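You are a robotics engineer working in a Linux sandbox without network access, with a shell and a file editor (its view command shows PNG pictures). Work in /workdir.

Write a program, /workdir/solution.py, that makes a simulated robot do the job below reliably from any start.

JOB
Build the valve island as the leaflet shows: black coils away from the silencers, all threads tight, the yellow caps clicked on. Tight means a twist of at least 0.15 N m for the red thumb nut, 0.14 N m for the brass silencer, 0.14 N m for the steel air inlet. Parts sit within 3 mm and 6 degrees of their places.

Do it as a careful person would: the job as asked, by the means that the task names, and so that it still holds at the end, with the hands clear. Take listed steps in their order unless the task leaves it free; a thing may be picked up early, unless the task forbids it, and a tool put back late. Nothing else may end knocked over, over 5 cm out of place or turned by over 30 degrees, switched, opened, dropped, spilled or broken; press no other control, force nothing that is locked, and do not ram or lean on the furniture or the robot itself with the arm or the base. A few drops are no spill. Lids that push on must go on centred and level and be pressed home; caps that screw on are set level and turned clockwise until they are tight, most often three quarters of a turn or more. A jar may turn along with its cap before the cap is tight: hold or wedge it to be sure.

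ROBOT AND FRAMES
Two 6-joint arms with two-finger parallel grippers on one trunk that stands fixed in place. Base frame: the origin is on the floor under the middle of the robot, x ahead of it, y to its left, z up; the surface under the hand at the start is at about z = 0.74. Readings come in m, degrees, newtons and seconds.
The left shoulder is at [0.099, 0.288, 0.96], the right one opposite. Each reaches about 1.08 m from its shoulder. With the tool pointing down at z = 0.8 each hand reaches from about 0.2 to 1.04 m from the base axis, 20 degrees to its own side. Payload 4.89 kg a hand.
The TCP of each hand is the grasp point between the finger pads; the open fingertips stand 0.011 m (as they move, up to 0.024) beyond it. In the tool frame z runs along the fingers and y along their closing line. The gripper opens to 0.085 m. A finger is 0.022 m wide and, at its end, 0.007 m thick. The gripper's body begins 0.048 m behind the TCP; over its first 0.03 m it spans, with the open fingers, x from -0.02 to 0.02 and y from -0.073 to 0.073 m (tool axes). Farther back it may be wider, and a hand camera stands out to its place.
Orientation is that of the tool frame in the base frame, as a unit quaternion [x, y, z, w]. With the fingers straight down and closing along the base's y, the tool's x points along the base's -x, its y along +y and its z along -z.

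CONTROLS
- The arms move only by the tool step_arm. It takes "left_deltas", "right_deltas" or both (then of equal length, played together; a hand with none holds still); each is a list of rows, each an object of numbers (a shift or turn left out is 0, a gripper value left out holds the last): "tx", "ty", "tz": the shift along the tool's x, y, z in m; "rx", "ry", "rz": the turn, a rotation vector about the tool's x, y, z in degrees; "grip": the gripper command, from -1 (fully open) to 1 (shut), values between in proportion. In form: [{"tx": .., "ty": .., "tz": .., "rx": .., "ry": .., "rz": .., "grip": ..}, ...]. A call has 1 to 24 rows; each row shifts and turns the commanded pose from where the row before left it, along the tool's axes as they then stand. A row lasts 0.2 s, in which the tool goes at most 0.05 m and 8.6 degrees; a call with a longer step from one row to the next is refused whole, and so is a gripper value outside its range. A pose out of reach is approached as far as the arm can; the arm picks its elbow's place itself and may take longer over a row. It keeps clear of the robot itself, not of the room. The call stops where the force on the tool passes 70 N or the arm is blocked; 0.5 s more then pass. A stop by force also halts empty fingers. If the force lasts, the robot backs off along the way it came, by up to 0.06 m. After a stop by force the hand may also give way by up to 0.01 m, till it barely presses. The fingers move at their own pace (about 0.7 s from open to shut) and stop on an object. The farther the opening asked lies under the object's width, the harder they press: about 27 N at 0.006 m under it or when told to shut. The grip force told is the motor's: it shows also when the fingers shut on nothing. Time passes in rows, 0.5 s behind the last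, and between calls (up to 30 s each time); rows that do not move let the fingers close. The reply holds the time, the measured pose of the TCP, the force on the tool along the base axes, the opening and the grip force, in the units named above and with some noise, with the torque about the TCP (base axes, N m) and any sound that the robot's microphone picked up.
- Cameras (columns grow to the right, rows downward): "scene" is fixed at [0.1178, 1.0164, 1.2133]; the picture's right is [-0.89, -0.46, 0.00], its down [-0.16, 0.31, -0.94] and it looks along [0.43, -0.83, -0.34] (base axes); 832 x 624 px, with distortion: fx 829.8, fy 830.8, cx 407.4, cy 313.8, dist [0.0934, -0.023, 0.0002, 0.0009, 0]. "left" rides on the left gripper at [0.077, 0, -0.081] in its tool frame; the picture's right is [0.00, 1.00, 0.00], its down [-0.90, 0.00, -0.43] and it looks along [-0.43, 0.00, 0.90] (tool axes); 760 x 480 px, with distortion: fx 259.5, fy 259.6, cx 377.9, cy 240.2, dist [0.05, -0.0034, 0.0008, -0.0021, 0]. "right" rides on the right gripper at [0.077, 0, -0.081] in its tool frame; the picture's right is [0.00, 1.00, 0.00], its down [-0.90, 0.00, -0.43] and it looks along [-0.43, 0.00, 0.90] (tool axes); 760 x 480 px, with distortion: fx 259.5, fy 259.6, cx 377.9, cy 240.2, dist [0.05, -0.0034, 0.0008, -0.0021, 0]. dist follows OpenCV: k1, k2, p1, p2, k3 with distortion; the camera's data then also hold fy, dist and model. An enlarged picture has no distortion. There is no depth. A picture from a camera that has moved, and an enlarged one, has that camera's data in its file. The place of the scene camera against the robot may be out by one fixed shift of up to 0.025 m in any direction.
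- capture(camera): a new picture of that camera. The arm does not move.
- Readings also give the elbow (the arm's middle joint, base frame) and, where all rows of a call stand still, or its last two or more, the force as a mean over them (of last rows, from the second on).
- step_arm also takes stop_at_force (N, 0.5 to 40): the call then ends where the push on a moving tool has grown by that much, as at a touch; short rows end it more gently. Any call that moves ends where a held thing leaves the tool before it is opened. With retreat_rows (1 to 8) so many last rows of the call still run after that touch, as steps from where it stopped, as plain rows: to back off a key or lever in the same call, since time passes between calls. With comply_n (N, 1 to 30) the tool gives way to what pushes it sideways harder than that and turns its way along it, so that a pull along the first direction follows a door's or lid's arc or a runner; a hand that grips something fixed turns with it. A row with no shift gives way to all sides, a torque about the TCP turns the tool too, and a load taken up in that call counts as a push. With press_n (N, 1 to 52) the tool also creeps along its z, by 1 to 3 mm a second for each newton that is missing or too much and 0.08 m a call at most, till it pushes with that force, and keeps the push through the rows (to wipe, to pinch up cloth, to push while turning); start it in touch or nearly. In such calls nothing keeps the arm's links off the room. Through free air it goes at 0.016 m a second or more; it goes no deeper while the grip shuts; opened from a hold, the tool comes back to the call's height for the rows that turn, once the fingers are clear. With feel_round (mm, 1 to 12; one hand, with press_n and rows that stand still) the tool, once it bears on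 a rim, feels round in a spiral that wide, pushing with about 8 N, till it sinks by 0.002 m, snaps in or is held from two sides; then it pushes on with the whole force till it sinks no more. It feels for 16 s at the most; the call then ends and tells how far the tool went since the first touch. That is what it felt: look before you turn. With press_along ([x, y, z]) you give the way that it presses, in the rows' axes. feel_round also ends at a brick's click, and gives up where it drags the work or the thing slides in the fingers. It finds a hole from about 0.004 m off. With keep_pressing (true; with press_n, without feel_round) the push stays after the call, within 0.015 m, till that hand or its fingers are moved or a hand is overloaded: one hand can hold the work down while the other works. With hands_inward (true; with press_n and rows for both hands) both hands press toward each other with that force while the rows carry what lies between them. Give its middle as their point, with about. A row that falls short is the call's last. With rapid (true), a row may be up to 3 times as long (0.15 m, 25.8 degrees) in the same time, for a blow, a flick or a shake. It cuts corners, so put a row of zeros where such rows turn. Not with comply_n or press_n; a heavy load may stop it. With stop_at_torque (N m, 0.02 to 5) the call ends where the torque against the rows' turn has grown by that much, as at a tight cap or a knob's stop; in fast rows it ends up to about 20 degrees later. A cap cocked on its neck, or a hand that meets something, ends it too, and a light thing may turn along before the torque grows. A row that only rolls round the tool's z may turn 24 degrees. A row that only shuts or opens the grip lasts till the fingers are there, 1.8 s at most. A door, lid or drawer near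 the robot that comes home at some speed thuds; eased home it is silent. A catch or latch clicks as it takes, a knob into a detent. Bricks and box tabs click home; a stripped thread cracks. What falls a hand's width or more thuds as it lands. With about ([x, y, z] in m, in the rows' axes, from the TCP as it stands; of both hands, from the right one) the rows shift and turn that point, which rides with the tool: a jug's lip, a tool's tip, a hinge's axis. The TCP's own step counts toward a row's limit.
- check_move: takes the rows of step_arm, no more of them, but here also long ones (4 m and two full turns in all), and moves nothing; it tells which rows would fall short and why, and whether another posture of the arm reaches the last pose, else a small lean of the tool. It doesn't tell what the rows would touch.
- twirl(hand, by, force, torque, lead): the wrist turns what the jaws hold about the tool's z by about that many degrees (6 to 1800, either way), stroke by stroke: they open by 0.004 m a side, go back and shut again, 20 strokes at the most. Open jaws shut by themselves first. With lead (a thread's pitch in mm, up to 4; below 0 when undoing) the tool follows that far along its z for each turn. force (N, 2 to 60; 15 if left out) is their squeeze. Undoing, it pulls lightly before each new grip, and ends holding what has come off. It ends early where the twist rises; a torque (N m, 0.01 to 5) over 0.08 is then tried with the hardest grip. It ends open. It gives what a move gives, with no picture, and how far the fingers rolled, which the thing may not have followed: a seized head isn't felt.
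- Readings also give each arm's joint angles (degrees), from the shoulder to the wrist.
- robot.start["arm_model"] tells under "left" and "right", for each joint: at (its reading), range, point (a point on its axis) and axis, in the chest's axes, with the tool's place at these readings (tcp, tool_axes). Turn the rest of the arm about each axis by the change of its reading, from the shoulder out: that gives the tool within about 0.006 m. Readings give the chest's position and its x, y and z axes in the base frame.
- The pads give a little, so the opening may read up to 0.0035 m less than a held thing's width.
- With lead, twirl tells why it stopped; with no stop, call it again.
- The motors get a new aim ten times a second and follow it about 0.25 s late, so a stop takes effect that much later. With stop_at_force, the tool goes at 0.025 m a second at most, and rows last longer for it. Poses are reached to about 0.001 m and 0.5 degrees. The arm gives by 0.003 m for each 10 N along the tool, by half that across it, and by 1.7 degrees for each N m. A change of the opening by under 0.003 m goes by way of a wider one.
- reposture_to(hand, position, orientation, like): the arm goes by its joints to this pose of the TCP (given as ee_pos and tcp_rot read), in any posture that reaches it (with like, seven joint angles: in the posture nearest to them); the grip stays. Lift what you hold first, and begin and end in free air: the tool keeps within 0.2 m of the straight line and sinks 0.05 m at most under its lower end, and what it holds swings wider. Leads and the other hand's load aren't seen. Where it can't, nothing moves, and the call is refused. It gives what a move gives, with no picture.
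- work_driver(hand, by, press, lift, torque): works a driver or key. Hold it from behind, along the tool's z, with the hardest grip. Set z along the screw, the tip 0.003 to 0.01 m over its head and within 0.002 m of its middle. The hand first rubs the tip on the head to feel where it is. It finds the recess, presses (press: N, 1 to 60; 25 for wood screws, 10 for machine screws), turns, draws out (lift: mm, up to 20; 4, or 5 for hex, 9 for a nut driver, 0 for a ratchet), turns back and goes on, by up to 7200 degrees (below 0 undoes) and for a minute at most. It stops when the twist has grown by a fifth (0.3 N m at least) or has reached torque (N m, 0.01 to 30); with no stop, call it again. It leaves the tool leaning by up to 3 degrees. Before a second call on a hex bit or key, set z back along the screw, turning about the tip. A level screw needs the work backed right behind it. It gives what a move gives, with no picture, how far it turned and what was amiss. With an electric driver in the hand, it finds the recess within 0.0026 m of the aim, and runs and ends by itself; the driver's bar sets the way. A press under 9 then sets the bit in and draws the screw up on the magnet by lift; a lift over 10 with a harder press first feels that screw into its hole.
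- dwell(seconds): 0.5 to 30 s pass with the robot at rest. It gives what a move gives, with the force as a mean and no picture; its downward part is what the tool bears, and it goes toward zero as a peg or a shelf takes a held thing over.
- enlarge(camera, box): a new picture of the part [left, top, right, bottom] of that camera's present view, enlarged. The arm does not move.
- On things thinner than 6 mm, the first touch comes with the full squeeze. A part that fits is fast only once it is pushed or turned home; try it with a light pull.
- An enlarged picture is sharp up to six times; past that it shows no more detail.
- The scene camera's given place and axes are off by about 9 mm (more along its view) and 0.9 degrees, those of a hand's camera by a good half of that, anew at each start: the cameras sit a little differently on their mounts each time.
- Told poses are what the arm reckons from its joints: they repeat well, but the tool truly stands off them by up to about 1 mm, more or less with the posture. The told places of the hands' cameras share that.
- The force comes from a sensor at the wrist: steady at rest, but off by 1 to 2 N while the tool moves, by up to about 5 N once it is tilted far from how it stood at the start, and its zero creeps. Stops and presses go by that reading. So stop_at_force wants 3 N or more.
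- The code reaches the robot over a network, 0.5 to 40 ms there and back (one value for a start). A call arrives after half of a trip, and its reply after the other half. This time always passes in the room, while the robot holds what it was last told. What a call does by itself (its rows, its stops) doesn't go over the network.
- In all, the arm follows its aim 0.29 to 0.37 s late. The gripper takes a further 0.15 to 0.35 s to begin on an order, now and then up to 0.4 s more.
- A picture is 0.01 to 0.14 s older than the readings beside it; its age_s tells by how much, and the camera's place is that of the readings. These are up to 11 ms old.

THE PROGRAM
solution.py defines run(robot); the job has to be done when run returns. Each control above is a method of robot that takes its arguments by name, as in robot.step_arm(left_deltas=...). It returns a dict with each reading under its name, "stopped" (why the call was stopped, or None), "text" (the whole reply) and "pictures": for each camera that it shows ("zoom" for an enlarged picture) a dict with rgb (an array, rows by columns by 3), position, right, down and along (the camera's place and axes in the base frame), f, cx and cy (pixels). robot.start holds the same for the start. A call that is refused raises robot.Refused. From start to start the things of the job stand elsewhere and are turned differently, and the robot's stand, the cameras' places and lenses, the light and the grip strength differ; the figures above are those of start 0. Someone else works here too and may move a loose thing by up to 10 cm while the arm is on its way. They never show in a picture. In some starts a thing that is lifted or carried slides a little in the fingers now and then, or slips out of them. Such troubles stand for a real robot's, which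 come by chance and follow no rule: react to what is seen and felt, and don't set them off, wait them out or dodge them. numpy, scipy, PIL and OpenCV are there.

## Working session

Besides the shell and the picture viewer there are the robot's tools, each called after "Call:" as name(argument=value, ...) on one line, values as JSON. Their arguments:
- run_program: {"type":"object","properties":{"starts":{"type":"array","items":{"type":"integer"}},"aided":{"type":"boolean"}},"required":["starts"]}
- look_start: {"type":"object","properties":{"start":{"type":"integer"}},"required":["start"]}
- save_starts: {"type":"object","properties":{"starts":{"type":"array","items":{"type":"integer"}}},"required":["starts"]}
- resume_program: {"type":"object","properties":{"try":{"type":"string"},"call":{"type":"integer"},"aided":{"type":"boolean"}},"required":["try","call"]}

Start 0 reads:
clock: 0.0
left_ee_pos: [0.5825, 0.4326, 1.0202]
left_tcp_rot: [0.0, 1.0, 0.0, 0.0]
left_ft_force: [0.0, 0.0, 0.0]
left_moment: [0.0, 0.0, 0.0]
left_opening: 0.0853
left_grasp_force: 0.0
left_joint angles: [-16.2, 4.4, 0.0, 103.6, 108.0, 90.0, -16.2]
left_elbow: [0.093, 0.422, 1.3841]
right_ee_pos: [0.5306, -0.1799, 1.0669]
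right_tcp_rot: [0.0, 1.0, 0.0, 0.001]
right_ft_force: [0.0, 0.0, 0.0]
right_moment: [0.0, 0.0, 0.0]
right_opening: 0.0853
right_grasp_force: 0.1
right_joint angles: [12.3, 3.5, 0.0, 97.6, 101.2, 90.0, 12.3]
right_elbow: [0.084, -0.4081, 1.384]
chest position: [-0.0001, -0.0001, 0.9601]
chest axes: [[1.0, 0.0, 0.0], [0.0, 1.0, 0.0], [0.0, 0.0, 1.0]]
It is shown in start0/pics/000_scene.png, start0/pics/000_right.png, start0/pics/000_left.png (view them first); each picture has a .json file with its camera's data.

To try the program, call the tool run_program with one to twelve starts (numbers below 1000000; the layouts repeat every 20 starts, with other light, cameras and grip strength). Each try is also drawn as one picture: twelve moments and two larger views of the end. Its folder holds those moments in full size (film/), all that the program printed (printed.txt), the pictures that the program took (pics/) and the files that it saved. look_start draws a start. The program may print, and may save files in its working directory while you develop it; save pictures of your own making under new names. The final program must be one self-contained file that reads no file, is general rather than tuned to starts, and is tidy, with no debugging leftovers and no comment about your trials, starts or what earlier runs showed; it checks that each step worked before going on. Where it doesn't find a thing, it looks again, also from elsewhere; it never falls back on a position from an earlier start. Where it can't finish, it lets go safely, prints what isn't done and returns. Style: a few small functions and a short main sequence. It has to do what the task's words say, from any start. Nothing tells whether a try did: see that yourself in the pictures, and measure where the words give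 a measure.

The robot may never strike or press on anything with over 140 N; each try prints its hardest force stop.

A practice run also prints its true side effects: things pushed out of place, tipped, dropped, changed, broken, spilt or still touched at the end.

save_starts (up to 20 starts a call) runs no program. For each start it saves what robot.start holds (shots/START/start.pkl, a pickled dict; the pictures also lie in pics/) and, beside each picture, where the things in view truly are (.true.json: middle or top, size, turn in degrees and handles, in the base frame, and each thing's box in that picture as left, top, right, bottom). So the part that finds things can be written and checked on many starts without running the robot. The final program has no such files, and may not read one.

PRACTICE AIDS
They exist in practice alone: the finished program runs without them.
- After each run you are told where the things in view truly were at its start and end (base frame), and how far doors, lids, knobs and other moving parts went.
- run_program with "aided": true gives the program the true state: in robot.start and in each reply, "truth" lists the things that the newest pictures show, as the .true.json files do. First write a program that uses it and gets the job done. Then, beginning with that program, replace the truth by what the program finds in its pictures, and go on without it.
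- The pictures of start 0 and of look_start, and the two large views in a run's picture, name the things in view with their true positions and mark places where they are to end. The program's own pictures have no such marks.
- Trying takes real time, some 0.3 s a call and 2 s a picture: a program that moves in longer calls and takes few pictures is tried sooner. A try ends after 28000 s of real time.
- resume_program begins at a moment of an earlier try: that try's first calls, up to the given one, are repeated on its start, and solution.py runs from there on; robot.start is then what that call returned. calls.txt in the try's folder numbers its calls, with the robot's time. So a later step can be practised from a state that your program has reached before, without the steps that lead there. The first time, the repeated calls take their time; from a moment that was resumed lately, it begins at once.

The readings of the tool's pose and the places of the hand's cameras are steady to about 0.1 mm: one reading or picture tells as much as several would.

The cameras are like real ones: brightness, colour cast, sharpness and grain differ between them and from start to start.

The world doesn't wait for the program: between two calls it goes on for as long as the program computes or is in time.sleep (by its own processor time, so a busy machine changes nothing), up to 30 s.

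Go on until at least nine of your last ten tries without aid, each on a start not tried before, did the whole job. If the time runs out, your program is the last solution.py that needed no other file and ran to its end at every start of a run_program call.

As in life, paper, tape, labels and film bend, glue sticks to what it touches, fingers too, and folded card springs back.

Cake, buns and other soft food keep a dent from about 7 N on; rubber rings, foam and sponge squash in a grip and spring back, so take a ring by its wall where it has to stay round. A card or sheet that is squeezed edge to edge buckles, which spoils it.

```bash
cd /workdir; ls -laR . | head -50; for f in start0/pics/*.json; do echo $f; cat $f; echo; done; nproc; free -g; python3 -c "import cv2, scipy, numpy; print(cv2.__version__, scipy.__version__, numpy.__version__)"
```

```text
.:
total 16
drwxr-xr-x  4 agent agent 4096 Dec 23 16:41 .
drwxr-xr-x 22 root  root  4096 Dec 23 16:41 ..
drwxr-xr-x  2 agent agent 4096 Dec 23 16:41 pics
drwxr-xr-x  3 agent agent 4096 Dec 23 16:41 start0

./pics:
total 8
drwxr-xr-x 2 agent agent 4096 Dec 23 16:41 .
drwxr-xr-x 4 agent agent 4096 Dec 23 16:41 ..

./start0:
total 12
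drwxr-xr-x 3 agent agent 4096 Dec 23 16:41 .
drwxr-xr-x 4 agent agent 4096 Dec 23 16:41 ..
drwxr-xr-x 2 agent agent 4096 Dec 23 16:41 pics

./start0/pics:
total 1580
drwxr-xr-x 2 agent agent   4096 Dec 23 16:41 .
drwxr-xr-x 3 agent agent   4096 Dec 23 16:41 ..
-rw-r--r-- 1 agent agent    270 Jan  1  1970 000_left.json
-rw-r--r-- 1 agent agent 468965 Jan  1  1970 000_left.png
-rw-r--r-- 1 agent agent    272 Jan  1  1970 000_right.json
-rw-r--r-- 1 agent agent 500325 Jan  1  1970 000_right.png
-rw-r--r-- 1 agent agent    275 Jan  1  1970 000_scene.json
-rw-r--r-- 1 agent agent 618927 Jan  1  1970 000_scene.png
start0/pics/000_left.json
{"position": [0.5053, 0.4333, 1.1018], "right": [-0.002, 1.0, 0.0001], "down": [0.9027, 0.0018, 0.4302], "along": [0.4302, 0.001, -0.9027], "f": 259.5, "cx": 377.9, "cy": 240.2, "fy": 259.6, "dist": [0.05, -0.0034, 0.0008, -0.0021, 0], "model": "radial", "age_s": 0.022}
start0/pics/000_right.json
{"position": [0.4527, -0.1807, 1.1479], "right": [-0.0025, 1.0, 0.0001], "down": [0.9019, 0.0022, 0.4319], "along": [0.4319, 0.0011, -0.902], "f": 259.5, "cx": 377.9, "cy": 240.2, "fy": 259.6, "dist": [0.05, -0.0034, 0.0008, -0.0021, 0], "model": "radial", "age_s": 0.031}
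start0/pics/000_scene.json
{"position": [0.1178, 1.0164, 1.2133], "right": [-0.8889, -0.4581, 0.0], "down": [-0.1577, 0.306, -0.9389], "along": [0.4301, -0.8346, -0.3443], "f": 829.8, "cx": 407.4, "cy": 313.8, "fy": 830.8, "dist": [0.0934, -0.023, 0.0002, 0.0009, 0], "model": "radial", "age_s": 0.021}
2
               total        used        free      shared  buff/cache   available
Mem:               3           0           3           0           0           3
Swap:              0           0           0
4.12.0 1.16.1 2.3.5
```

View /workdir/start0/pics/000_scene.png

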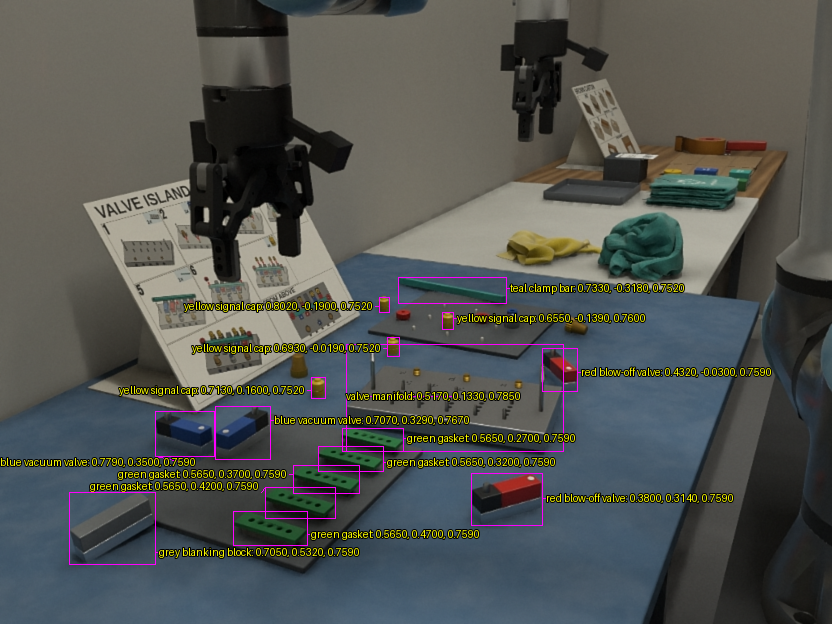

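View /workdir/start0/pics/000_right.png

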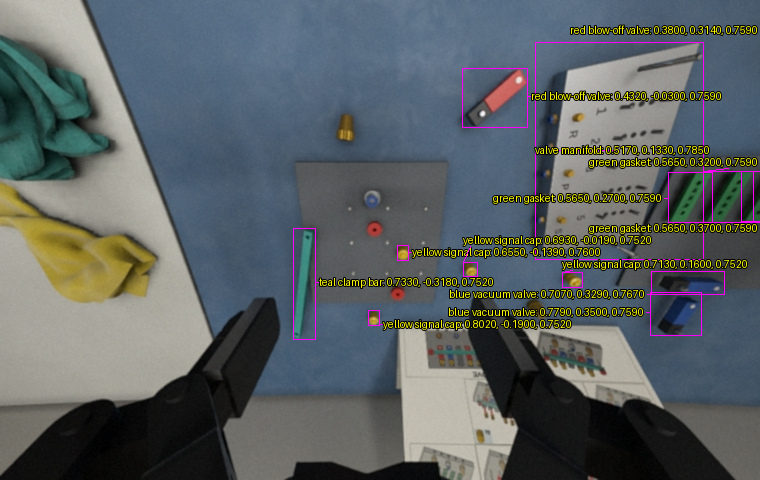

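View /workdir/start0/pics/000_left.png

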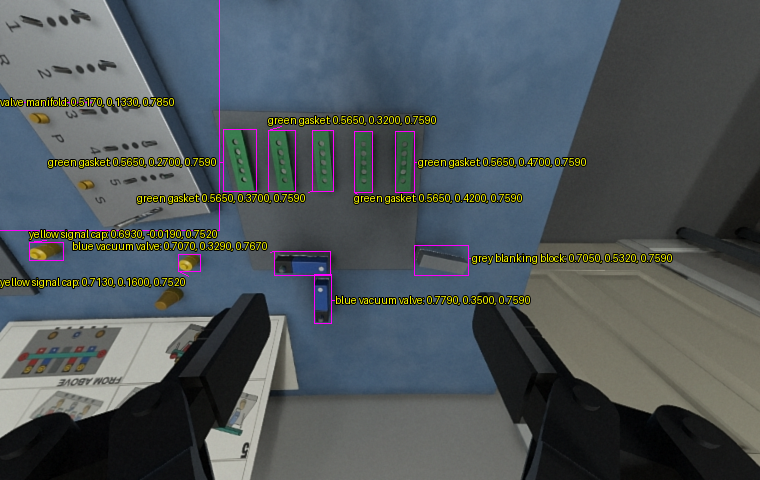

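Call:
save_starts(starts=[0,1,2,3,4,5,6,7,8,9,10,11,12,13,14,15,16,17,18,19])

```text
shots/0: start.pkl, pics/000_scene.true.json, pics/000_right.true.json, pics/000_left.true.json
shots/1: start.pkl, pics/000_scene.true.json, pics/000_right.true.json, pics/000_left.true.json
shots/2: start.pkl, pics/000_scene.true.json, pics/000_right.true.json, pics/000_left.true.json
shots/3: start.pkl, pics/000_scene.true.json, pics/000_right.true.json, pics/000_left.true.json
shots/4: start.pkl, pics/000_scene.true.json, pics/000_right.true.json, pics/000_left.true.json
shots/5: start.pkl, pics/000_scene.true.json, pics/000_right.true.json, pics/000_left.true.json
shots/6: start.pkl, pics/000_scene.true.json, pics/000_right.true.json, pics/000_left.true.json
shots/7: start.pkl, pics/000_scene.true.json, pics/000_right.true.json, pics/000_left.true.json
shots/8: start.pkl, pics/000_scene.true.json, pics/000_right.true.json, pics/000_left.true.json
shots/9: start.pkl, pics/000_scene.true.json, pics/000_right.true.json, pics/000_left.true.json
shots/10: start.pkl, pics/000_scene.true.json, pics/000_right.true.json, pics/000_left.true.json
shots/11: start.pkl, pics/000_scene.true.json, pics/000_right.true.json, pics/000_left.true.json
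shots/12: start.pkl, pics/000_scene.true.json, pics/000_right.true.json, pics/000_left.true.json
shots/13: start.pkl, pics/000_scene.true.json, pics/000_right.true.json, pics/000_left.true.json
shots/14: start.pkl, pics/000_scene.true.json, pics/000_right.true.json, pics/000_left.true.json
shots/15: start.pkl, pics/000_scene.true.json, pics/000_right.true.json, pics/000_left.true.json
shots/16: start.pkl, pics/000_scene.true.json, pics/000_right.true.json, pics/000_left.true.json
shots/17: start.pkl, pics/000_scene.true.json, pics/000_right.true.json, pics/000_left.true.json
shots/18: start.pkl, pics/000_scene.true.json, pics/000_right.true.json, pics/000_left.true.json
shots/19: start.pkl, pics/000_scene.true.json, pics/000_right.true.json, pics/000_left.true.json
```

Call:
look_start(start=1)

```text
clock: 0.0
left_ee_pos: [0.5188, 0.2121, 1.0926]
left_tcp_rot: [0.001, 1.0, 0.0, 0.0]
left_ft_force: [0.0, 0.0, 0.0]
left_moment: [0.0, 0.0, 0.0]
left_opening: 0.0853
left_grasp_force: 0.1
left_joint angles: [8.9, -0.5, 0.0, 97.9, 97.4, 90.0, 8.8]
left_elbow: [0.056, 0.4141, 1.3849]
right_ee_pos: [0.5923, -0.1497, 1.014]
right_tcp_rot: [0.0, 1.0, -0.002, -0.001]
right_ft_force: [0.0, 0.0, 0.0]
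right_moment: [0.0, 0.0, 0.0]
right_opening: 0.0853
right_grasp_force: 0.1
right_joint angles: [14.0, 14.7, 0.0, 92.4, 106.9, 90.2, 14.0]
right_elbow: [0.1629, -0.3871, 1.3709]
chest position: [0.0, -0.0001, 0.96]
chest axes: [[1.0, 0.0, 0.0], [0.0, 1.0, 0.0], [0.0, 0.0, 1.0]]
pictures: runs/002_start1/pics/000_scene.png, runs/002_start1/pics/000_right.png, runs/002_start1/pics/000_left.png
```

```bash
cd /workdir; for c in scene right left; do echo $c; cat shots/0/pics/000_$c.true.json; echo; done; python3 -c "
import pickle
s=pickle.load(open('shots/0/start.pkl','rb'))
for k,v in s.items():
    if k=='pictures':
        for c,p in v.items(): print(c,{a:(b if a!='rgb' else b.shape) for a,b in p.items()})
    else: print(k,':',v)
"
```

```text
scene
{"time_s": 0.0, "things": [{"name": "valve manifold", "centre": [0.517, 0.133, 0.785], "size": [0.25, 0.142, 0.09], "yaw": 9.0, "tilt": 0, "foot_top_z": [0.74, 0.83], "box": [346, 344, 563, 451]}, {"name": "green gasket", "centre": [0.565, 0.47, 0.759], "size": [0.02, 0.072, 0.005], "yaw": -90.0, "tilt": 0, "foot_top_z": [0.757, 0.762], "box": [233, 511, 307, 545]}, {"name": "blue vacuum valve", "centre": [0.779, 0.35, 0.759], "size": [0.02, 0.072, 0.039], "yaw": -93.0, "tilt": 0, "foot_top_z": [0.74, 0.779], "box": [155, 411, 214, 456]}, {"name": "green gasket", "centre": [0.565, 0.42, 0.759], "size": [0.02, 0.072, 0.005], "yaw": -90.0, "tilt": 0, "foot_top_z": [0.757, 0.762], "box": [265, 487, 335, 518]}, {"name": "red blow-off valve", "centre": [0.38, 0.314, 0.759], "size": [0.02, 0.072, 0.039], "yaw": -37.0, "tilt": 0, "foot_top_z": [0.74, 0.779], "box": [471, 473, 542, 525]}, {"name": "green gasket", "centre": [0.565, 0.37, 0.759], "size": [0.02, 0.072, 0.005], "yaw": -90.0, "tilt": 0, "foot_top_z": [0.757, 0.762], "box":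 [293, 465, 359, 493]}, {"name": "grey blanking block", "centre": [0.705, 0.532, 0.759], "size": [0.02, 0.072, 0.03], "yaw": -15.0, "tilt": 6, "foot_top_z": [0.74, 0.778], "box": [69, 492, 155, 564]}, {"name": "green gasket", "centre": [0.565, 0.32, 0.759], "size": [0.02, 0.072, 0.005], "yaw": -90.0, "tilt": 0, "foot_top_z": [0.757, 0.762], "box": [318, 446, 383, 471]}, {"name": "blue vacuum valve", "centre": [0.707, 0.329, 0.767], "size": [0.02, 0.072, 0.039], "yaw": 178.0, "tilt": 0, "foot_top_z": [0.748, 0.787], "box": [215, 406, 270, 459]}, {"name": "green gasket", "centre": [0.565, 0.27, 0.759], "size": [0.02, 0.072, 0.005], "yaw": -90.0, "tilt": 0, "foot_top_z": [0.757, 0.762], "box": [342, 428, 403, 451]}, {"name": "red blow-off valve", "centre": [0.432, -0.03, 0.759], "size": [0.02, 0.072, 0.039], "yaw": -138.0, "tilt": 0, "foot_top_z": [0.74, 0.779], "box": [542, 348, 577, 391]}, {"name": "teal clamp bar", "centre": [0.733, -0.318, 0.752], "size": [0.24, 0.014, 0.012], "yaw": -13.0, "tilt": 10, "foot_top_z": [0.74, 0.764], "box": [398, 277, 506, 303]}, {"name": "yellow signal cap", "centre": [0.713, 0.16, 0.752], "size": [0.018, 0.018, 0.025], "yaw": -55.0, "tilt": 0, "foot_top_z": [0.74, 0.765], "box": [311, 377, 325, 398]}, {"name": "yellow signal cap", "centre": [0.802, -0.19, 0.752], "size": [0.018, 0.018, 0.025], "yaw": 2.0, "tilt": 0, "foot_top_z": [0.74, 0.765], "box": [379, 297, 389, 312]}, {"name": "yellow signal cap", "centre": [0.655, -0.139, 0.76], "size": [0.018, 0.018, 0.025], "yaw": -145.0, "tilt": 0, "foot_top_z": [0.748, 0.773], "box": [442, 312, 453, 329]}, {"name": "yellow signal cap", "centre": [0.693, -0.019, 0.752], "size": [0.018, 0.018, 0.025], "yaw": -152.0, "tilt": 0, "foot_top_z": [0.74, 0.765], "box": [387, 337, 399, 356]}]}
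right
{"time_s": 0.0, "things": [{"name": "valve manifold", "centre": [0.517, 0.133, 0.785], "size": [0.25, 0.142, 0.09], "yaw": 9.0, "tilt": 0, "foot_top_z": [0.74, 0.83], "box": [535, 42, 703, 259]}, {"name": "green gasket", "centre": [0.565, 0.47, 0.759], "size": [0.02, 0.072, 0.005], "yaw": -90.0, "tilt": 0, "foot_top_z": [0.757, 0.762]}, {"name": "blue vacuum valve", "centre": [0.779, 0.35, 0.759], "size": [0.02, 0.072, 0.039], "yaw": -93.0, "tilt": 0, "foot_top_z": [0.74, 0.779], "box": [650, 292, 701, 335]}, {"name": "green gasket", "centre": [0.565, 0.42, 0.759], "size": [0.02, 0.072, 0.005], "yaw": -90.0, "tilt": 0, "foot_top_z": [0.757, 0.762]}, {"name": "red blow-off valve", "centre": [0.38, 0.314, 0.759], "size": [0.02, 0.072, 0.039], "yaw": -37.0, "tilt": 0, "foot_top_z": [0.74, 0.779], "box": [773, 17, 783, 39]}, {"name": "green gasket", "centre": [0.565, 0.37, 0.759], "size": [0.02, 0.072, 0.005], "yaw": -90.0, "tilt": 0, "foot_top_z": [0.757, 0.762], "box": [741, 171, 777, 221]}, {"name": "grey blanking block", "centre": [0.705, 0.532, 0.759], "size": [0.02, 0.072, 0.03], "yaw": -15.0, "tilt": 6, "foot_top_z": [0.74, 0.778]}, {"name": "green gasket", "centre": [0.565, 0.32, 0.759], "size": [0.02, 0.072, 0.005], "yaw": -90.0, "tilt": 0, "foot_top_z": [0.757, 0.762], "box": [703, 171, 753, 222]}, {"name": "blue vacuum valve", "centre": [0.707, 0.329, 0.767], "size": [0.02, 0.072, 0.039], "yaw": 178.0, "tilt": 0, "foot_top_z": [0.748, 0.787], "box": [651, 271, 724, 294]}, {"name": "green gasket", "centre": [0.565, 0.27, 0.759], "size": [0.02, 0.072, 0.005], "yaw": -90.0, "tilt": 0, "foot_top_z": [0.757, 0.762], "box": [668, 172, 712, 222]}, {"name": "red blow-off valve", "centre": [0.432, -0.03, 0.759], "size": [0.02, 0.072, 0.039], "yaw": -138.0, "tilt": 0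, "foot_top_z": [0.74, 0.779], "box": [462, 68, 527, 127]}, {"name": "teal clamp bar", "centre": [0.733, -0.318, 0.752], "size": [0.24, 0.014, 0.012], "yaw": -13.0, "tilt": 10, "foot_top_z": [0.74, 0.764], "box": [293, 228, 315, 339]}, {"name": "yellow signal cap", "centre": [0.713, 0.16, 0.752], "size": [0.018, 0.018, 0.025], "yaw": -55.0, "tilt": 0, "foot_top_z": [0.74, 0.765], "box": [562, 272, 582, 287]}, {"name": "yellow signal cap", "centre": [0.802, -0.19, 0.752], "size": [0.018, 0.018, 0.025], "yaw": 2.0, "tilt": 0, "foot_top_z": [0.74, 0.765], "box": [368, 310, 379, 325]}, {"name": "yellow signal cap", "centre": [0.655, -0.139, 0.76], "size": [0.018, 0.018, 0.025], "yaw": -145.0, "tilt": 0, "foot_top_z": [0.748, 0.773], "box": [397, 245, 408, 260]}, {"name": "yellow signal cap", "centre": [0.693, -0.019, 0.752], "size": [0.018, 0.018, 0.025], "yaw": -152.0, "tilt": 0, "foot_top_z": [0.74, 0.765], "box": [463, 262, 477, 276]}]}
left
{"time_s": 0.0, "things": [{"name": "valve manifold", "centre": [0.517, 0.133, 0.785], "size": [0.25, 0.142, 0.09], "yaw": 9.0, "tilt": 0, "foot_top_z": [0.74, 0.83], "box": [-37, -20, 219, 230]}, {"name": "green gasket", "centre": [0.565, 0.47, 0.759], "size": [0.02, 0.072, 0.005], "yaw": -90.0, "tilt": 0, "foot_top_z": [0.757, 0.762], "box": [395, 131, 414, 192]}, {"name": "blue vacuum valve", "centre": [0.779, 0.35, 0.759], "size": [0.02, 0.072, 0.039], "yaw": -93.0, "tilt": 0, "foot_top_z": [0.74, 0.779], "box": [314, 274, 331, 323]}, {"name": "green gasket", "centre": [0.565, 0.42, 0.759], "size": [0.02, 0.072, 0.005], "yaw": -90.0, "tilt": 0, "foot_top_z": [0.757, 0.762], "box": [354, 131, 372, 192]}, {"name": "red blow-off valve", "centre": [0.38, 0.314, 0.759], "size": [0.02, 0.072, 0.039], "yaw": -37.0, "tilt": 0, "foot_top_z":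 [0.74, 0.779]}, {"name": "green gasket", "centre": [0.565, 0.37, 0.759], "size": [0.02, 0.072, 0.005], "yaw": -90.0, "tilt": 0, "foot_top_z": [0.757, 0.762], "box": [312, 130, 333, 191]}, {"name": "grey blanking block", "centre": [0.705, 0.532, 0.759], "size": [0.02, 0.072, 0.03], "yaw": -15.0, "tilt": 6, "foot_top_z": [0.74, 0.778], "box": [414, 245, 468, 275]}, {"name": "green gasket", "centre": [0.565, 0.32, 0.759], "size": [0.02, 0.072, 0.005], "yaw": -90.0, "tilt": 0, "foot_top_z": [0.757, 0.762], "box": [268, 130, 295, 191]}, {"name": "blue vacuum valve", "centre": [0.707, 0.329, 0.767], "size": [0.02, 0.072, 0.039], "yaw": 178.0, "tilt": 0, "foot_top_z": [0.748, 0.787], "box": [274, 251, 330, 275]}, {"name": "green gasket", "centre": [0.565, 0.27, 0.759], "size": [0.02, 0.072, 0.005], "yaw": -90.0, "tilt": 0, "foot_top_z": [0.757, 0.762], "box": [223, 129, 256, 191]}, {"name": "red blow-off valve", "centre": [0.432, -0.03, 0.759], "size": [0.02, 0.072, 0.039], "yaw": -138.0, "tilt": 0, "foot_top_z": [0.74, 0.779]}, {"name": "teal clamp bar", "centre": [0.733, -0.318, 0.752], "size": [0.24, 0.014, 0.012], "yaw": -13.0, "tilt": 10, "foot_top_z": [0.74, 0.764]}, {"name": "yellow signal cap", "centre": [0.713, 0.16, 0.752], "size": [0.018, 0.018, 0.025], "yaw": -55.0, "tilt": 0, "foot_top_z": [0.74, 0.765], "box": [178, 254, 200, 271]}, {"name": "yellow signal cap", "centre": [0.802, -0.19, 0.752], "size": [0.018, 0.018, 0.025], "yaw": 2.0, "tilt": 0, "foot_top_z": [0.74, 0.765]}, {"name": "yellow signal cap", "centre": [0.655, -0.139, 0.76], "size": [0.018, 0.018, 0.025], "yaw": -145.0, "tilt": 0, "foot_top_z": [0.748, 0.773]}, {"name": "yellow signal cap", "centre": [0.693, -0.019, 0.752], "size": [0.018, 0.018, 0.025], "yaw": -152.0, "tilt": 0, "foot_top_z": [0.74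, 0.765], "box": [29, 242, 63, 260]}]}
stopped : None
text : clock: 0.0
left_ee_pos: [0.5825, 0.4326, 1.0202]
left_tcp_rot: [0.0, 1.0, 0.0, 0.0]
left_ft_force: [0.0, 0.0, 0.0]
left_moment: [0.0, 0.0, 0.0]
left_opening: 0.0853
left_grasp_force: 0.0
left_joint angles: [-16.2, 4.4, 0.0, 103.6, 108.0, 90.0, -16.2]
left_elbow: [0.093, 0.422, 1.3841]
right_ee_pos: [0.5306, -0.1799, 1.0669]
right_tcp_rot: [0.0, 1.0, 0.0, 0.001]
right_ft_force: [0.0, 0.0, 0.0]
right_moment: [0.0, 0.0, 0.0]
right_opening: 0.0853
right_grasp_force: 0.1
right_joint angles: [12.3, 3.5, 0.0, 97.6, 101.2, 90.0, 12.3]
right_elbow: [0.084, -0.4081, 1.384]
chest position: [-0.0001, -0.0001, 0.9601]
chest axes: [[1.0, 0.0, 0.0], [0.0, 1.0, 0.0], [0.0, 0.0, 1.0]]
clock : 0.0
left_ee_pos : [0.5825, 0.4326, 1.0202]
left_tcp_rot : [0.0, 1.0, 0.0, 0.0]
left_ft_force : [0.0, 0.0, 0.0]
left_moment : [0.0, 0.0, 0.0]
left_opening : 0.0853
left_grasp_force : 0.0
left_joint angles : [-16.2, 4.4, 0.0, 103.6, 108.0, 90.0, -16.2]
left_elbow : [0.093, 0.422, 1.3841]
right_ee_pos : [0.5306, -0.1799, 1.0669]
right_tcp_rot : [0.0, 1.0, 0.0, 0.001]
right_ft_force : [0.0, 0.0, 0.0]
right_moment : [0.0, 0.0, 0.0]
right_opening : 0.0853
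right_grasp_force : 0.1
right_joint angles : [12.3, 3.5, 0.0, 97.6, 101.2, 90.0, 12.3]
right_elbow : [0.084, -0.4081, 1.384]
chest position : [-0.0001, -0.0001, 0.9601]
chest axes : [[1.0, 0.0, 0.0], [0.0, 1.0, 0.0], [0.0, 0.0, 1.0]]
scene {'position': array([0.1178, 1.0164, 1.2133]), 'right': array([-0.8889, -0.4581,  0.    ]), 'down': array([-0.1577,  0.306 , -0.9389]), 'along': array([ 0.4301, -0.8346, -0.3443]), 'f': 829.8, 'cx': 407.4, 'cy': 313.8, 'fy': 830.8, 'dist': array([ 0.0934, -0.023 ,  0.0002,  0.0009,  0.    ]), 'model': 'radial', 'age_s': 0.021, 'rgb': (624, 832, 3)}
right {'position': array([ 0.4527, -0.1807,  1.1479]), 'right': array([-2.5e-03,  1.0e+00,  1.0e-04]), 'down': array([0.9019, 0.0022, 0.4319]), 'along': array([ 0.4319,  0.0011, -0.902 ]), 'f': 259.5, 'cx': 377.9, 'cy': 240.2, 'fy': 259.6, 'dist': array([ 0.05  , -0.0034,  0.0008, -0.0021,  0.    ]), 'model': 'radial', 'age_s': 0.031, 'rgb': (480, 760, 3)}
left {'position': array([0.5053, 0.4333, 1.1018]), 'right': array([-2.e-03,  1.e+00,  1.e-04]), 'down': array([0.9027, 0.0018, 0.4302]), 'along': array([ 0.4302,  0.001 , -0.9027]), 'f': 259.5, 'cx': 377.9, 'cy': 240.2, 'fy': 259.6, 'dist': array([ 0.05  , -0.0034,  0.0008, -0.0021,  0.    ]), 'model': 'radial', 'age_s': 0.022, 'rgb': (480, 760, 3)}
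arm_model : {'left': {'at': [-16.24, 4.39, 0.0, 103.64, 108.03, 90.01, -16.23], 'range': [[-170.0, 170.0], [-95.0, 112.0], [0.0, 0.0], [2.0, 164.0], [-66.0, 273.0], [-170.0, 170.0], [-175.0, 175.0]], 'point': [[0.06, 0.42, 0.0], [0.0986, 0.2875, 0.0], [0.0986, 0.2875, 0.0], [0.0932, 0.4224, 0.4238], [0.4511, 0.5266, 0.3024], [0.4866, 0.4047, 0.3024], [0.5826, 0.4327, 0.2024]], 'axis': [[0.0, 0.0, -1.0], [-0.2797, 0.9601, 0.0], [0.0, 0.0, 0.0], [-0.2797, 0.9601, 0.0], [0.2797, -0.9601, 0.0], [0.9601, 0.2797, 0.0], [0.0001, -0.0002, 1.0]], 'slides': [False, False, False, False, False, False, False], 'tcp': [0.5826, 0.4327, 0.0603], 'tool_axes': [[-1.0, -0.0002, 0.0001], [-0.0002, 1.0, 0.0002], [-0.0001, 0.0002, -1.0]]}, 'right': {'at': [12.34, 3.49, 0.0, 97.6, 101.2, 89.99, 12.32], 'range': [[-170.0, 170.0], [-95.0, 112.0], [0.0, 0.0], [2.0, 164.0], [-66.0, 273.0], [-170.0, 170.0], [-175.0, 175.0]], 'point': [[0.06, -0.42, 0.0], [0.0305, -0.2852, 0.0], [0.0305, -0.2852, 0.0], [0.0838, -0.4076, 0.4242], [0.4596, -0.3254, 0.3488], [0.4324, -0.2013, 0.3488], [0.5303, -0.1799, 0.249]], 'axis': [[0.0, 0.0, 1.0], [-0.2138, 0.9769, 0.0], [0.0, 0.0, 0.0], [-0.2138, 0.9769, 0.0], [0.2138, -0.9769, 0.0], [-0.9769, -0.2138, -0.002], [0.0019, 0.0006, -1.0]], 'slides': [False, False, False, False, False, False, False], 'tcp': [0.5306, -0.1798, 0.107], 'tool_axes': [[-1.0, -0.0005, -0.0019], [-0.0005, 1.0, 0.0006], [0.0019, 0.0006, -1.0]]}}
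```

View /workdir/runs/002_start1/pics/000_scene.png

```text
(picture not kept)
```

```bash
cd /workdir; mkdir -p view; cat > mont.py <<'EOF'
import pickle, numpy as np, cv2
for g in range(5):
    rows=[]
    for s in range(4*g,4*g+4):
        S=pickle.load(open(f'shots/{s}/start.pkl','rb'))
        ims=[]
        for c in ['scene','right','left']:
            im=S['pictures'][c]['rgb'][:,:,::-1].copy()
            im=cv2.resize(im,(int(im.shape[1]*420/im.shape[0]),420),interpolation=cv2.INTER_AREA)
            cv2.putText(im,f'{s} {c}',(5,20),0,0.7,(0,255,255),2)
            ims.append(im)
        rows.append(np.hstack(ims))
    cv2.imwrite(f'view/m{g}.png',np.vstack(rows))
EOF
python3 mont.py
python3 - <<'EOF'
import json,pickle
for s in range(20):
    T={}
    for c in ['scene','right','left']:
        for t in json.load(open(f'/workdir/shots/{s}/pics/000_{c}.true.json'))['things']:
            T[(t['name'],tuple(t['centre']))]=t
    S=pickle.load(open(f'/workdir/shots/{s}/start.pkl','rb'))
    print('---',s,S['pictures']['scene']['position'],S['left_ee_pos'],S['right_ee_pos'],S['chest position'])
    by={}
    for (n,c),t in sorted(T.items()):
        by.setdefault(n,[]).append(f"({c[0]:.3f},{c[1]:.3f},{t['foot_top_z'][0]:.3f} y{t['yaw']:.0f}"+(f" t{t['tilt']}" if t['tilt'] else '')+")")
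    for n,v in by.items():
        if 'gasket' in n: v=[v[0],v[-1],str(len(v))]
        print('  ',n[:12],' '.join(v))
EOF
```

```text
--- 0 [0.1178 1.0164 1.2133] [0.5825, 0.4326, 1.0202] [0.5306, -0.1799, 1.0669] [-0.0001, -0.0001, 0.9601]
   blue vacuum  (0.707,0.329,0.748 y178) (0.779,0.350,0.740 y-93)
   green gasket (0.565,0.270,0.757 y-90) (0.565,0.470,0.757 y-90) 5
   grey blankin (0.705,0.532,0.740 y-15 t6)
   red blow-off (0.380,0.314,0.740 y-37) (0.432,-0.030,0.740 y-138)
   teal clamp b (0.733,-0.318,0.740 y-13 t10)
   valve manifo (0.517,0.133,0.740 y9)
   yellow signa (0.655,-0.139,0.748 y-145) (0.693,-0.019,0.740 y-152) (0.713,0.160,0.740 y-55) (0.802,-0.190,0.740 y2)
--- 1 [-1.0000e-03 -5.9010e-01  1.2352e+00] [0.5188, 0.2121, 1.0926] [0.5923, -0.1497, 1.014] [0.0, -0.0001, 0.96]
   blue vacuum  (0.577,0.622,0.740 y-20) (0.847,0.531,0.740 y3)
   green gasket (0.615,0.320,0.757 y-90) (0.615,0.520,0.757 y-90) 5
   grey blankin (0.671,0.622,0.740 y111)
   red blow-off (0.762,0.233,0.740 y-164) (0.769,0.438,0.748 y-144)
   teal clamp b (0.848,-0.245,0.740 y90)
   valve manifo (0.599,0.140,0.740 y-90)
   yellow signa (0.562,-0.093,0.748 y-120) (0.656,-0.363,0.740 y-25) (0.672,-0.154,0.748 y-115) (0.702,0.067,0.740 y-149)
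--- 2 [ 0.1976 -0.658   1.2462] [0.6251, 0.3636, 1.0429] [0.6253, -0.113, 1.0034] [-0.0002, 0.0001, 0.9601]
   blue vacuum  (0.529,0.302,0.740 y148) (0.850,0.490,0.740 y-85 t9)
   green gasket (0.665,0.270,0.757 y-90) (0.665,0.470,0.757 y-90) 5
   grey blankin (0.889,0.423,0.740 y-70)
   red blow-off (0.807,0.557,0.740 y-157) (0.808,0.212,0.740 y-8 t7)
   teal clamp b (0.628,-0.293,0.748 y-139)
   valve manifo (0.602,0.090,0.740 y152)
   yellow signa (0.563,-0.144,0.740 y-126) (0.725,-0.058,0.740 y-148) (0.778,0.118,0.740 y-49) (0.869,-0.117,0.748 y-129)
--- 3 [0.5236 0.9184 1.232 ] [0.5267, 0.3092, 1.042] [0.6864, -0.2539, 1.0137] [0.0001, 0.0, 0.9601]
   blue vacuum  (0.526,0.233,0.740 y5) (0.710,0.482,0.740 y98)
   green gasket (0.715,0.220,0.757 y-90) (0.715,0.420,0.757 y-90) 5
   grey blankin (0.800,0.491,0.740 y79)
   red blow-off (0.829,0.379,0.748 y-137) (0.897,0.277,0.740 y1)
   teal clamp b (0.798,-0.429,0.740 y-56 t3)
   valve manifo (0.786,0.072,0.740 y170)
   yellow signa (0.573,0.059,0.740 y-173) (0.644,-0.259,0.740 y6) (0.863,-0.210,0.748 y-8) (0.915,-0.178,0.748 y7)
--- 4 [ 0.2801 -0.8307  1.1895] [0.6401, 0.1968, 1.0896] [0.5443, -0.2433, 1.0412] [-0.0, 0.0, 0.9599]
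   blue vacuum  (0.590,0.467,0.740 y17) (0.900,0.260,0.740 y-10)
   green gasket (0.665,0.170,0.757 y-90) (0.665,0.370,0.757 y-90) 5
   grey blankin (0.897,0.394,0.740 y45)
   red blow-off (0.575,0.268,0.740 y10 t90) (0.843,0.019,0.740 y69)
   teal clamp b (0.819,-0.364,0.748 y-18)
   valve manifo (0.613,-0.015,0.740 y-61)
   yellow signa (0.590,-0.349,0.736 y-89 t91) (0.806,-0.438,0.740 y128) (0.810,-0.050,0.740 y-110) (0.874,-0.067,0.740 y101)
--- 5 [0.3011 0.899  1.0908] [0.6366, 0.1601, 1.0233] [0.616, -0.2515, 1.0899] [0.0001, -0.0002, 0.96]
   blue vacuum  (0.506,0.382,0.740 y-4) (0.811,0.161,0.740 y-60 t90)
   green gasket (0.665,0.220,0.757 y-90) (0.665,0.420,0.757 y-90) 5
   grey blankin (0.560,0.401,0.740 y-179)
   red blow-off (0.845,0.316,0.740 y77 t9) (0.848,0.478,0.740 y-144)
   teal clamp b (0.595,-0.245,0.740 y3 t3)
   valve manifo (0.620,0.040,0.740 y81)
   yellow signa (0.613,-0.132,0.748 y-61) (0.632,-0.298,0.748 y-74) (0.808,0.106,0.740 y99) (0.870,-0.037,0.740 y74)
--- 6 [ 0.4087 -0.8981  1.1493] [0.5393, 0.2515, 1.0968] [0.5228, -0.2028, 0.9991] [-0.0001, -0.0001, 0.9601]
   blue vacuum  (0.895,0.274,0.740 y-113 t9) (0.947,0.195,0.740 y4)
   green gasket (0.715,0.120,0.757 y-90) (0.715,0.320,0.757 y-90) 5
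   grey blankin (0.789,0.443,0.740 y-140)
   red blow-off (0.613,0.374,0.740 y2) (0.855,0.081,0.740 y155 t10)
   teal clamp b (0.790,-0.432,0.748 y0)
   valve manifo (0.730,-0.059,0.740 y-93)
   yellow signa (0.643,-0.315,0.740 y-124) (0.661,-0.213,0.740 y0) (0.677,-0.383,0.748 y-86) (0.743,-0.485,0.740 y72)
--- 7 [ 0.301  -0.9089  1.215 ] [0.6426, 0.2793, 1.0952] [0.6532, -0.2308, 1.0558] [0.0, 0.0001, 0.9599]
   blue vacuum  (0.756,0.379,0.740 y162) (0.769,0.474,0.740 y-19)
   green gasket (0.565,0.220,0.757 y-90) (0.565,0.420,0.757 y-90) 5
   grey blankin (0.713,0.255,0.748 y-60)
   red blow-off (0.370,0.229,0.740 y87) (0.732,-0.076,0.740 y51)
   teal clamp b (0.640,-0.332,0.748 y0)
   valve manifo (0.603,0.024,0.740 y-88)
   yellow signa (0.479,0.099,0.740 y96) (0.550,-0.441,0.740 y28) (0.611,-0.389,0.740 y68) (0.703,-0.383,0.740 y138)
--- 8 [0.4321 0.9429 1.094 ] [0.6635, 0.2437, 1.0648] [0.6766, -0.3351, 0.9964] [0.0001, 0.0001, 0.96]
   blue vacuum  (0.684,0.482,0.740 y116) (0.884,0.426,0.740 y107)
   green gasket (0.665,0.170,0.757 y-90) (0.665,0.370,0.757 y-90) 5
   grey blankin (0.893,0.352,0.740 y-57)
   red blow-off (0.749,0.333,0.748 y-46) (0.881,0.161,0.740 y-177)
   teal clamp b (0.707,-0.415,0.740 y-12 t11)
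   valve manifo (0.689,-0.018,0.740 y-85)
   yellow signa (0.553,-0.255,0.740 y-93) (0.591,-0.262,0.740 y94) (0.669,-0.252,0.748 y157) (0.840,-0.051,0.740 y-5)
--- 9 [ 0.1133 -0.6616  1.0999] [0.6009, 0.4725, 1.079] [0.5487, -0.1126, 1.0921] [-0.0001, 0.0001, 0.96]
   blue vacuum  (0.484,0.521,0.740 y147) (0.845,0.437,0.740 y-166)
   green gasket (0.615,0.320,0.757 y-90) (0.615,0.520,0.757 y-90) 5
   grey blankin (0.817,0.576,0.740 y27)
   red blow-off (0.708,0.556,0.740 y-60 t15) (0.739,0.413,0.748 y-92)
   teal clamp b (0.825,-0.238,0.740 y145 t4)
   valve manifo (0.599,0.123,0.740 y-28)
   yellow signa (0.592,-0.177,0.748 y76) (0.649,-0.165,0.748 y108) (0.715,-0.363,0.740 y111) (0.811,0.133,0.740 y112)
--- 10 [ 0.4191 -0.6938  1.1624] [0.5544, 0.3998, 1.0044] [0.6091, -0.1158, 1.0385] [0.0, -0.0, 0.9599]
   blue vacuum  (0.474,0.340,0.740 y-57) (0.800,0.383,0.748 y-169)
   green gasket (0.667,0.512,0.757 y-89) (0.670,0.312,0.757 y-89) 5
   grey blankin (0.858,0.468,0.740 y-113 t8)
   red blow-off (0.638,0.579,0.740 y81) (0.858,0.577,0.740 y-169)
   teal clamp b (0.822,-0.222,0.748 y-176)
   valve manifo (0.681,0.142,0.740 y-92)
   yellow signa (0.547,-0.028,0.740 y-167) (0.676,-0.196,0.748 y78) (0.851,-0.125,0.748 y-161) (0.862,0.088,0.740 y-3)
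--- 11 [ 0.4672 -0.9117  1.0845] [0.7118, 0.3041, 1.0151] [0.6353, -0.3303, 0.9924] [-0.0001, -0.0001, 0.9599]
   blue vacuum  (0.817,0.284,0.748 y-107) (0.880,0.175,0.748 y61)
   green gasket (0.715,0.170,0.757 y-90) (0.715,0.370,0.757 y-90) 5
   grey blankin (0.735,0.434,0.740 y-123 t90)
   red blow-off (0.945,0.293,0.740 y136) (0.946,0.370,0.740 y-91)
   teal clamp b (0.791,-0.415,0.740 y-1)
   valve manifo (0.725,0.023,0.740 y-15)
   yellow signa (0.668,-0.315,0.748 y-66) (0.748,-0.370,0.748 y119) (0.779,-0.265,0.748 y-140) (0.802,-0.340,0.748 y-59)
--- 12 [ 0.4543 -0.7897  1.191 ] [0.7, 0.327, 1.0382] [0.5099, -0.2313, 1.0759] [-0.0001, 0.0002, 0.9601]
   blue vacuum  (0.472,0.181,0.740 y167) (0.651,0.540,0.740 y-6)
   green gasket (0.615,0.220,0.757 y-90) (0.615,0.420,0.757 y-90) 5
   grey blankin (0.810,0.437,0.740 y18 t90)
   red blow-off (0.500,0.252,0.740 y-104) (0.715,0.315,0.748 y-54)
   teal clamp b (0.576,-0.260,0.748 y-91)
   valve manifo (0.645,0.035,0.740 y-90)
   yellow signa (0.720,-0.158,0.748 y8) (0.796,-0.011,0.740 y121) (0.808,-0.317,0.748 y53) (0.811,-0.095,0.740 y-44)
--- 13 [ 0.3687 -0.9223  1.1403] [0.5126, 0.2282, 1.0638] [0.5413, -0.1485, 1.0965] [0.0001, 0.0001, 0.9599]
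   blue vacuum  (0.537,0.197,0.740 y-41) (0.924,0.422,0.740 y17)
   green gasket (0.715,0.170,0.757 y-90) (0.715,0.370,0.757 y-90) 5
   grey blankin (0.532,0.406,0.740 y-139)
   red blow-off (0.829,0.071,0.740 y-23) (0.829,0.186,0.748 y-141)
   teal clamp b (0.716,-0.405,0.740 y106 t4)
   valve manifo (0.654,0.045,0.740 y-4)
   yellow signa (0.596,-0.108,0.740 y-52) (0.644,-0.206,0.740 y-130) (0.710,-0.166,0.740 y73) (0.908,0.004,0.740 y118)
--- 14 [ 0.3999 -0.8516  1.1579] [0.5628, 0.2576, 0.9978] [0.6757, -0.2685, 1.0652] [-0.0001, -0.0001, 0.9601]
   blue vacuum  (0.825,0.322,0.748 y-74) (0.844,0.406,0.740 y-55 t13)
   green gasket (0.715,0.170,0.757 y-90) (0.715,0.370,0.757 y-90) 5
   grey blankin (0.585,0.329,0.740 y-17)
   red blow-off (0.768,0.478,0.740 y-172) (0.905,0.187,0.740 y-110 t8)
   teal clamp b (0.715,-0.429,0.740 y-154 t6)
   valve manifo (0.732,-0.009,0.740 y-178)
   yellow signa (0.751,-0.340,0.748 y10) (0.762,-0.242,0.748 y-84) (0.837,-0.149,0.740 y119) (0.908,-0.286,0.748 y118)
--- 15 [ 0.1869 -0.7679  1.2338] [0.5941, 0.2745, 1.0196] [0.523, -0.2005, 1.0568] [-0.0, 0.0, 0.9599]
   blue vacuum  (0.680,0.428,0.740 y59) (0.755,0.337,0.740 y-98 t7)
   green gasket (0.549,0.167,0.757 y-93) (0.559,0.367,0.757 y-93) 5
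   grey blankin (0.420,0.356,0.740 y112)
   red blow-off (0.697,0.221,0.748 y-120) (0.757,0.075,0.740 y-92)
   teal clamp b (0.624,-0.347,0.748 y169)
   valve manifo (0.472,-0.029,0.740 y-99)
   yellow signa (0.557,-0.427,0.740 y21) (0.651,-0.296,0.748 y2) (0.691,-0.076,0.740 y-61) (0.773,-0.114,0.740 y-104)
--- 16 [ 0.2277 -0.6743  1.1832] [0.6352, 0.4136, 1.008] [0.5499, -0.1074, 1.0891] [-0.0, -0.0003, 0.96]
   blue vacuum  (0.545,0.474,0.740 y98) (0.828,0.348,0.748 y29)
   green gasket (0.665,0.320,0.757 y-90) (0.665,0.520,0.757 y-90) 5
   grey blankin (0.752,0.403,0.748 y168)
   red blow-off (0.845,0.582,0.740 y50) (0.898,0.461,0.740 y127)
   teal clamp b (0.648,-0.236,0.748 y1)
   valve manifo (0.650,0.143,0.740 y150)
   yellow signa (0.485,-0.182,0.740 y4) (0.575,-0.104,0.740 y26) (0.781,-0.005,0.738 y-5 t91) (0.854,-0.057,0.748 y-88)
--- 17 [ 0.177  -1.0613  1.1271] [0.6338, 0.2848, 1.0304] [0.6468, -0.1862, 1.0619] [0.0001, -0.0001, 0.9599]
   blue vacuum  (0.777,0.346,0.748 y-5) (0.867,0.320,0.748 y-28)
   green gasket (0.715,0.270,0.757 y-90) (0.715,0.470,0.757 y-90) 5
   grey blankin (0.526,0.486,0.740 y-106)
   red blow-off (0.776,0.572,0.740 y70) (0.940,0.412,0.740 y-143)
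   teal clamp b (0.661,-0.223,0.748 y-100)
   valve manifo (0.699,0.084,0.740 y-26)
   yellow signa (0.715,-0.281,0.748 y49) (0.906,-0.017,0.740 y171) (0.920,0.072,0.740 y-123) (0.954,-0.188,0.740 y-141)
--- 18 [0.4672 0.82   1.1437] [0.6114, 0.2693, 1.0189] [0.6918, -0.278, 1.0365] [-0.0001, 0.0, 0.9599]
   blue vacuum  (0.797,0.138,0.748 y21) (0.801,0.266,0.748 y-90)
   green gasket (0.665,0.120,0.757 y-90) (0.665,0.320,0.757 y-90) 5
   grey blankin (0.663,0.385,0.740 y7)
   red blow-off (0.510,0.219,0.740 y6) (0.765,0.360,0.740 y149 t10)
   teal clamp b (0.607,-0.537,0.740 y20)
   valve manifo (0.684,-0.006,0.740 y1)
   yellow signa (0.590,-0.397,0.740 y5) (0.641,-0.186,0.740 y157) (0.695,-0.388,0.748 y-141) (0.812,-0.395,0.748 y-55)
--- 19 [ 0.1192 -0.6796  1.1232] [0.5863, 0.3734, 1.0814] [0.5898, -0.15, 1.0639] [0.0, 0.0001, 0.9601]
   blue vacuum  (0.757,0.306,0.748 y114) (0.792,0.129,0.740 y-67)
   green gasket (0.615,0.270,0.757 y-90) (0.615,0.470,0.757 y-90) 5
   grey blankin (0.758,0.522,0.740 y-66)
   red blow-off (0.542,0.389,0.740 y0) (0.719,0.432,0.748 y127)
   teal clamp b (0.633,-0.301,0.748 y17)
   valve manifo (0.520,0.082,0.740 y-59)
   yellow signa (0.573,-0.210,0.748 y13) (0.768,0.209,0.740 y-59) (0.772,0.074,0.740 y-116) (0.840,-0.237,0.740 y12)
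```

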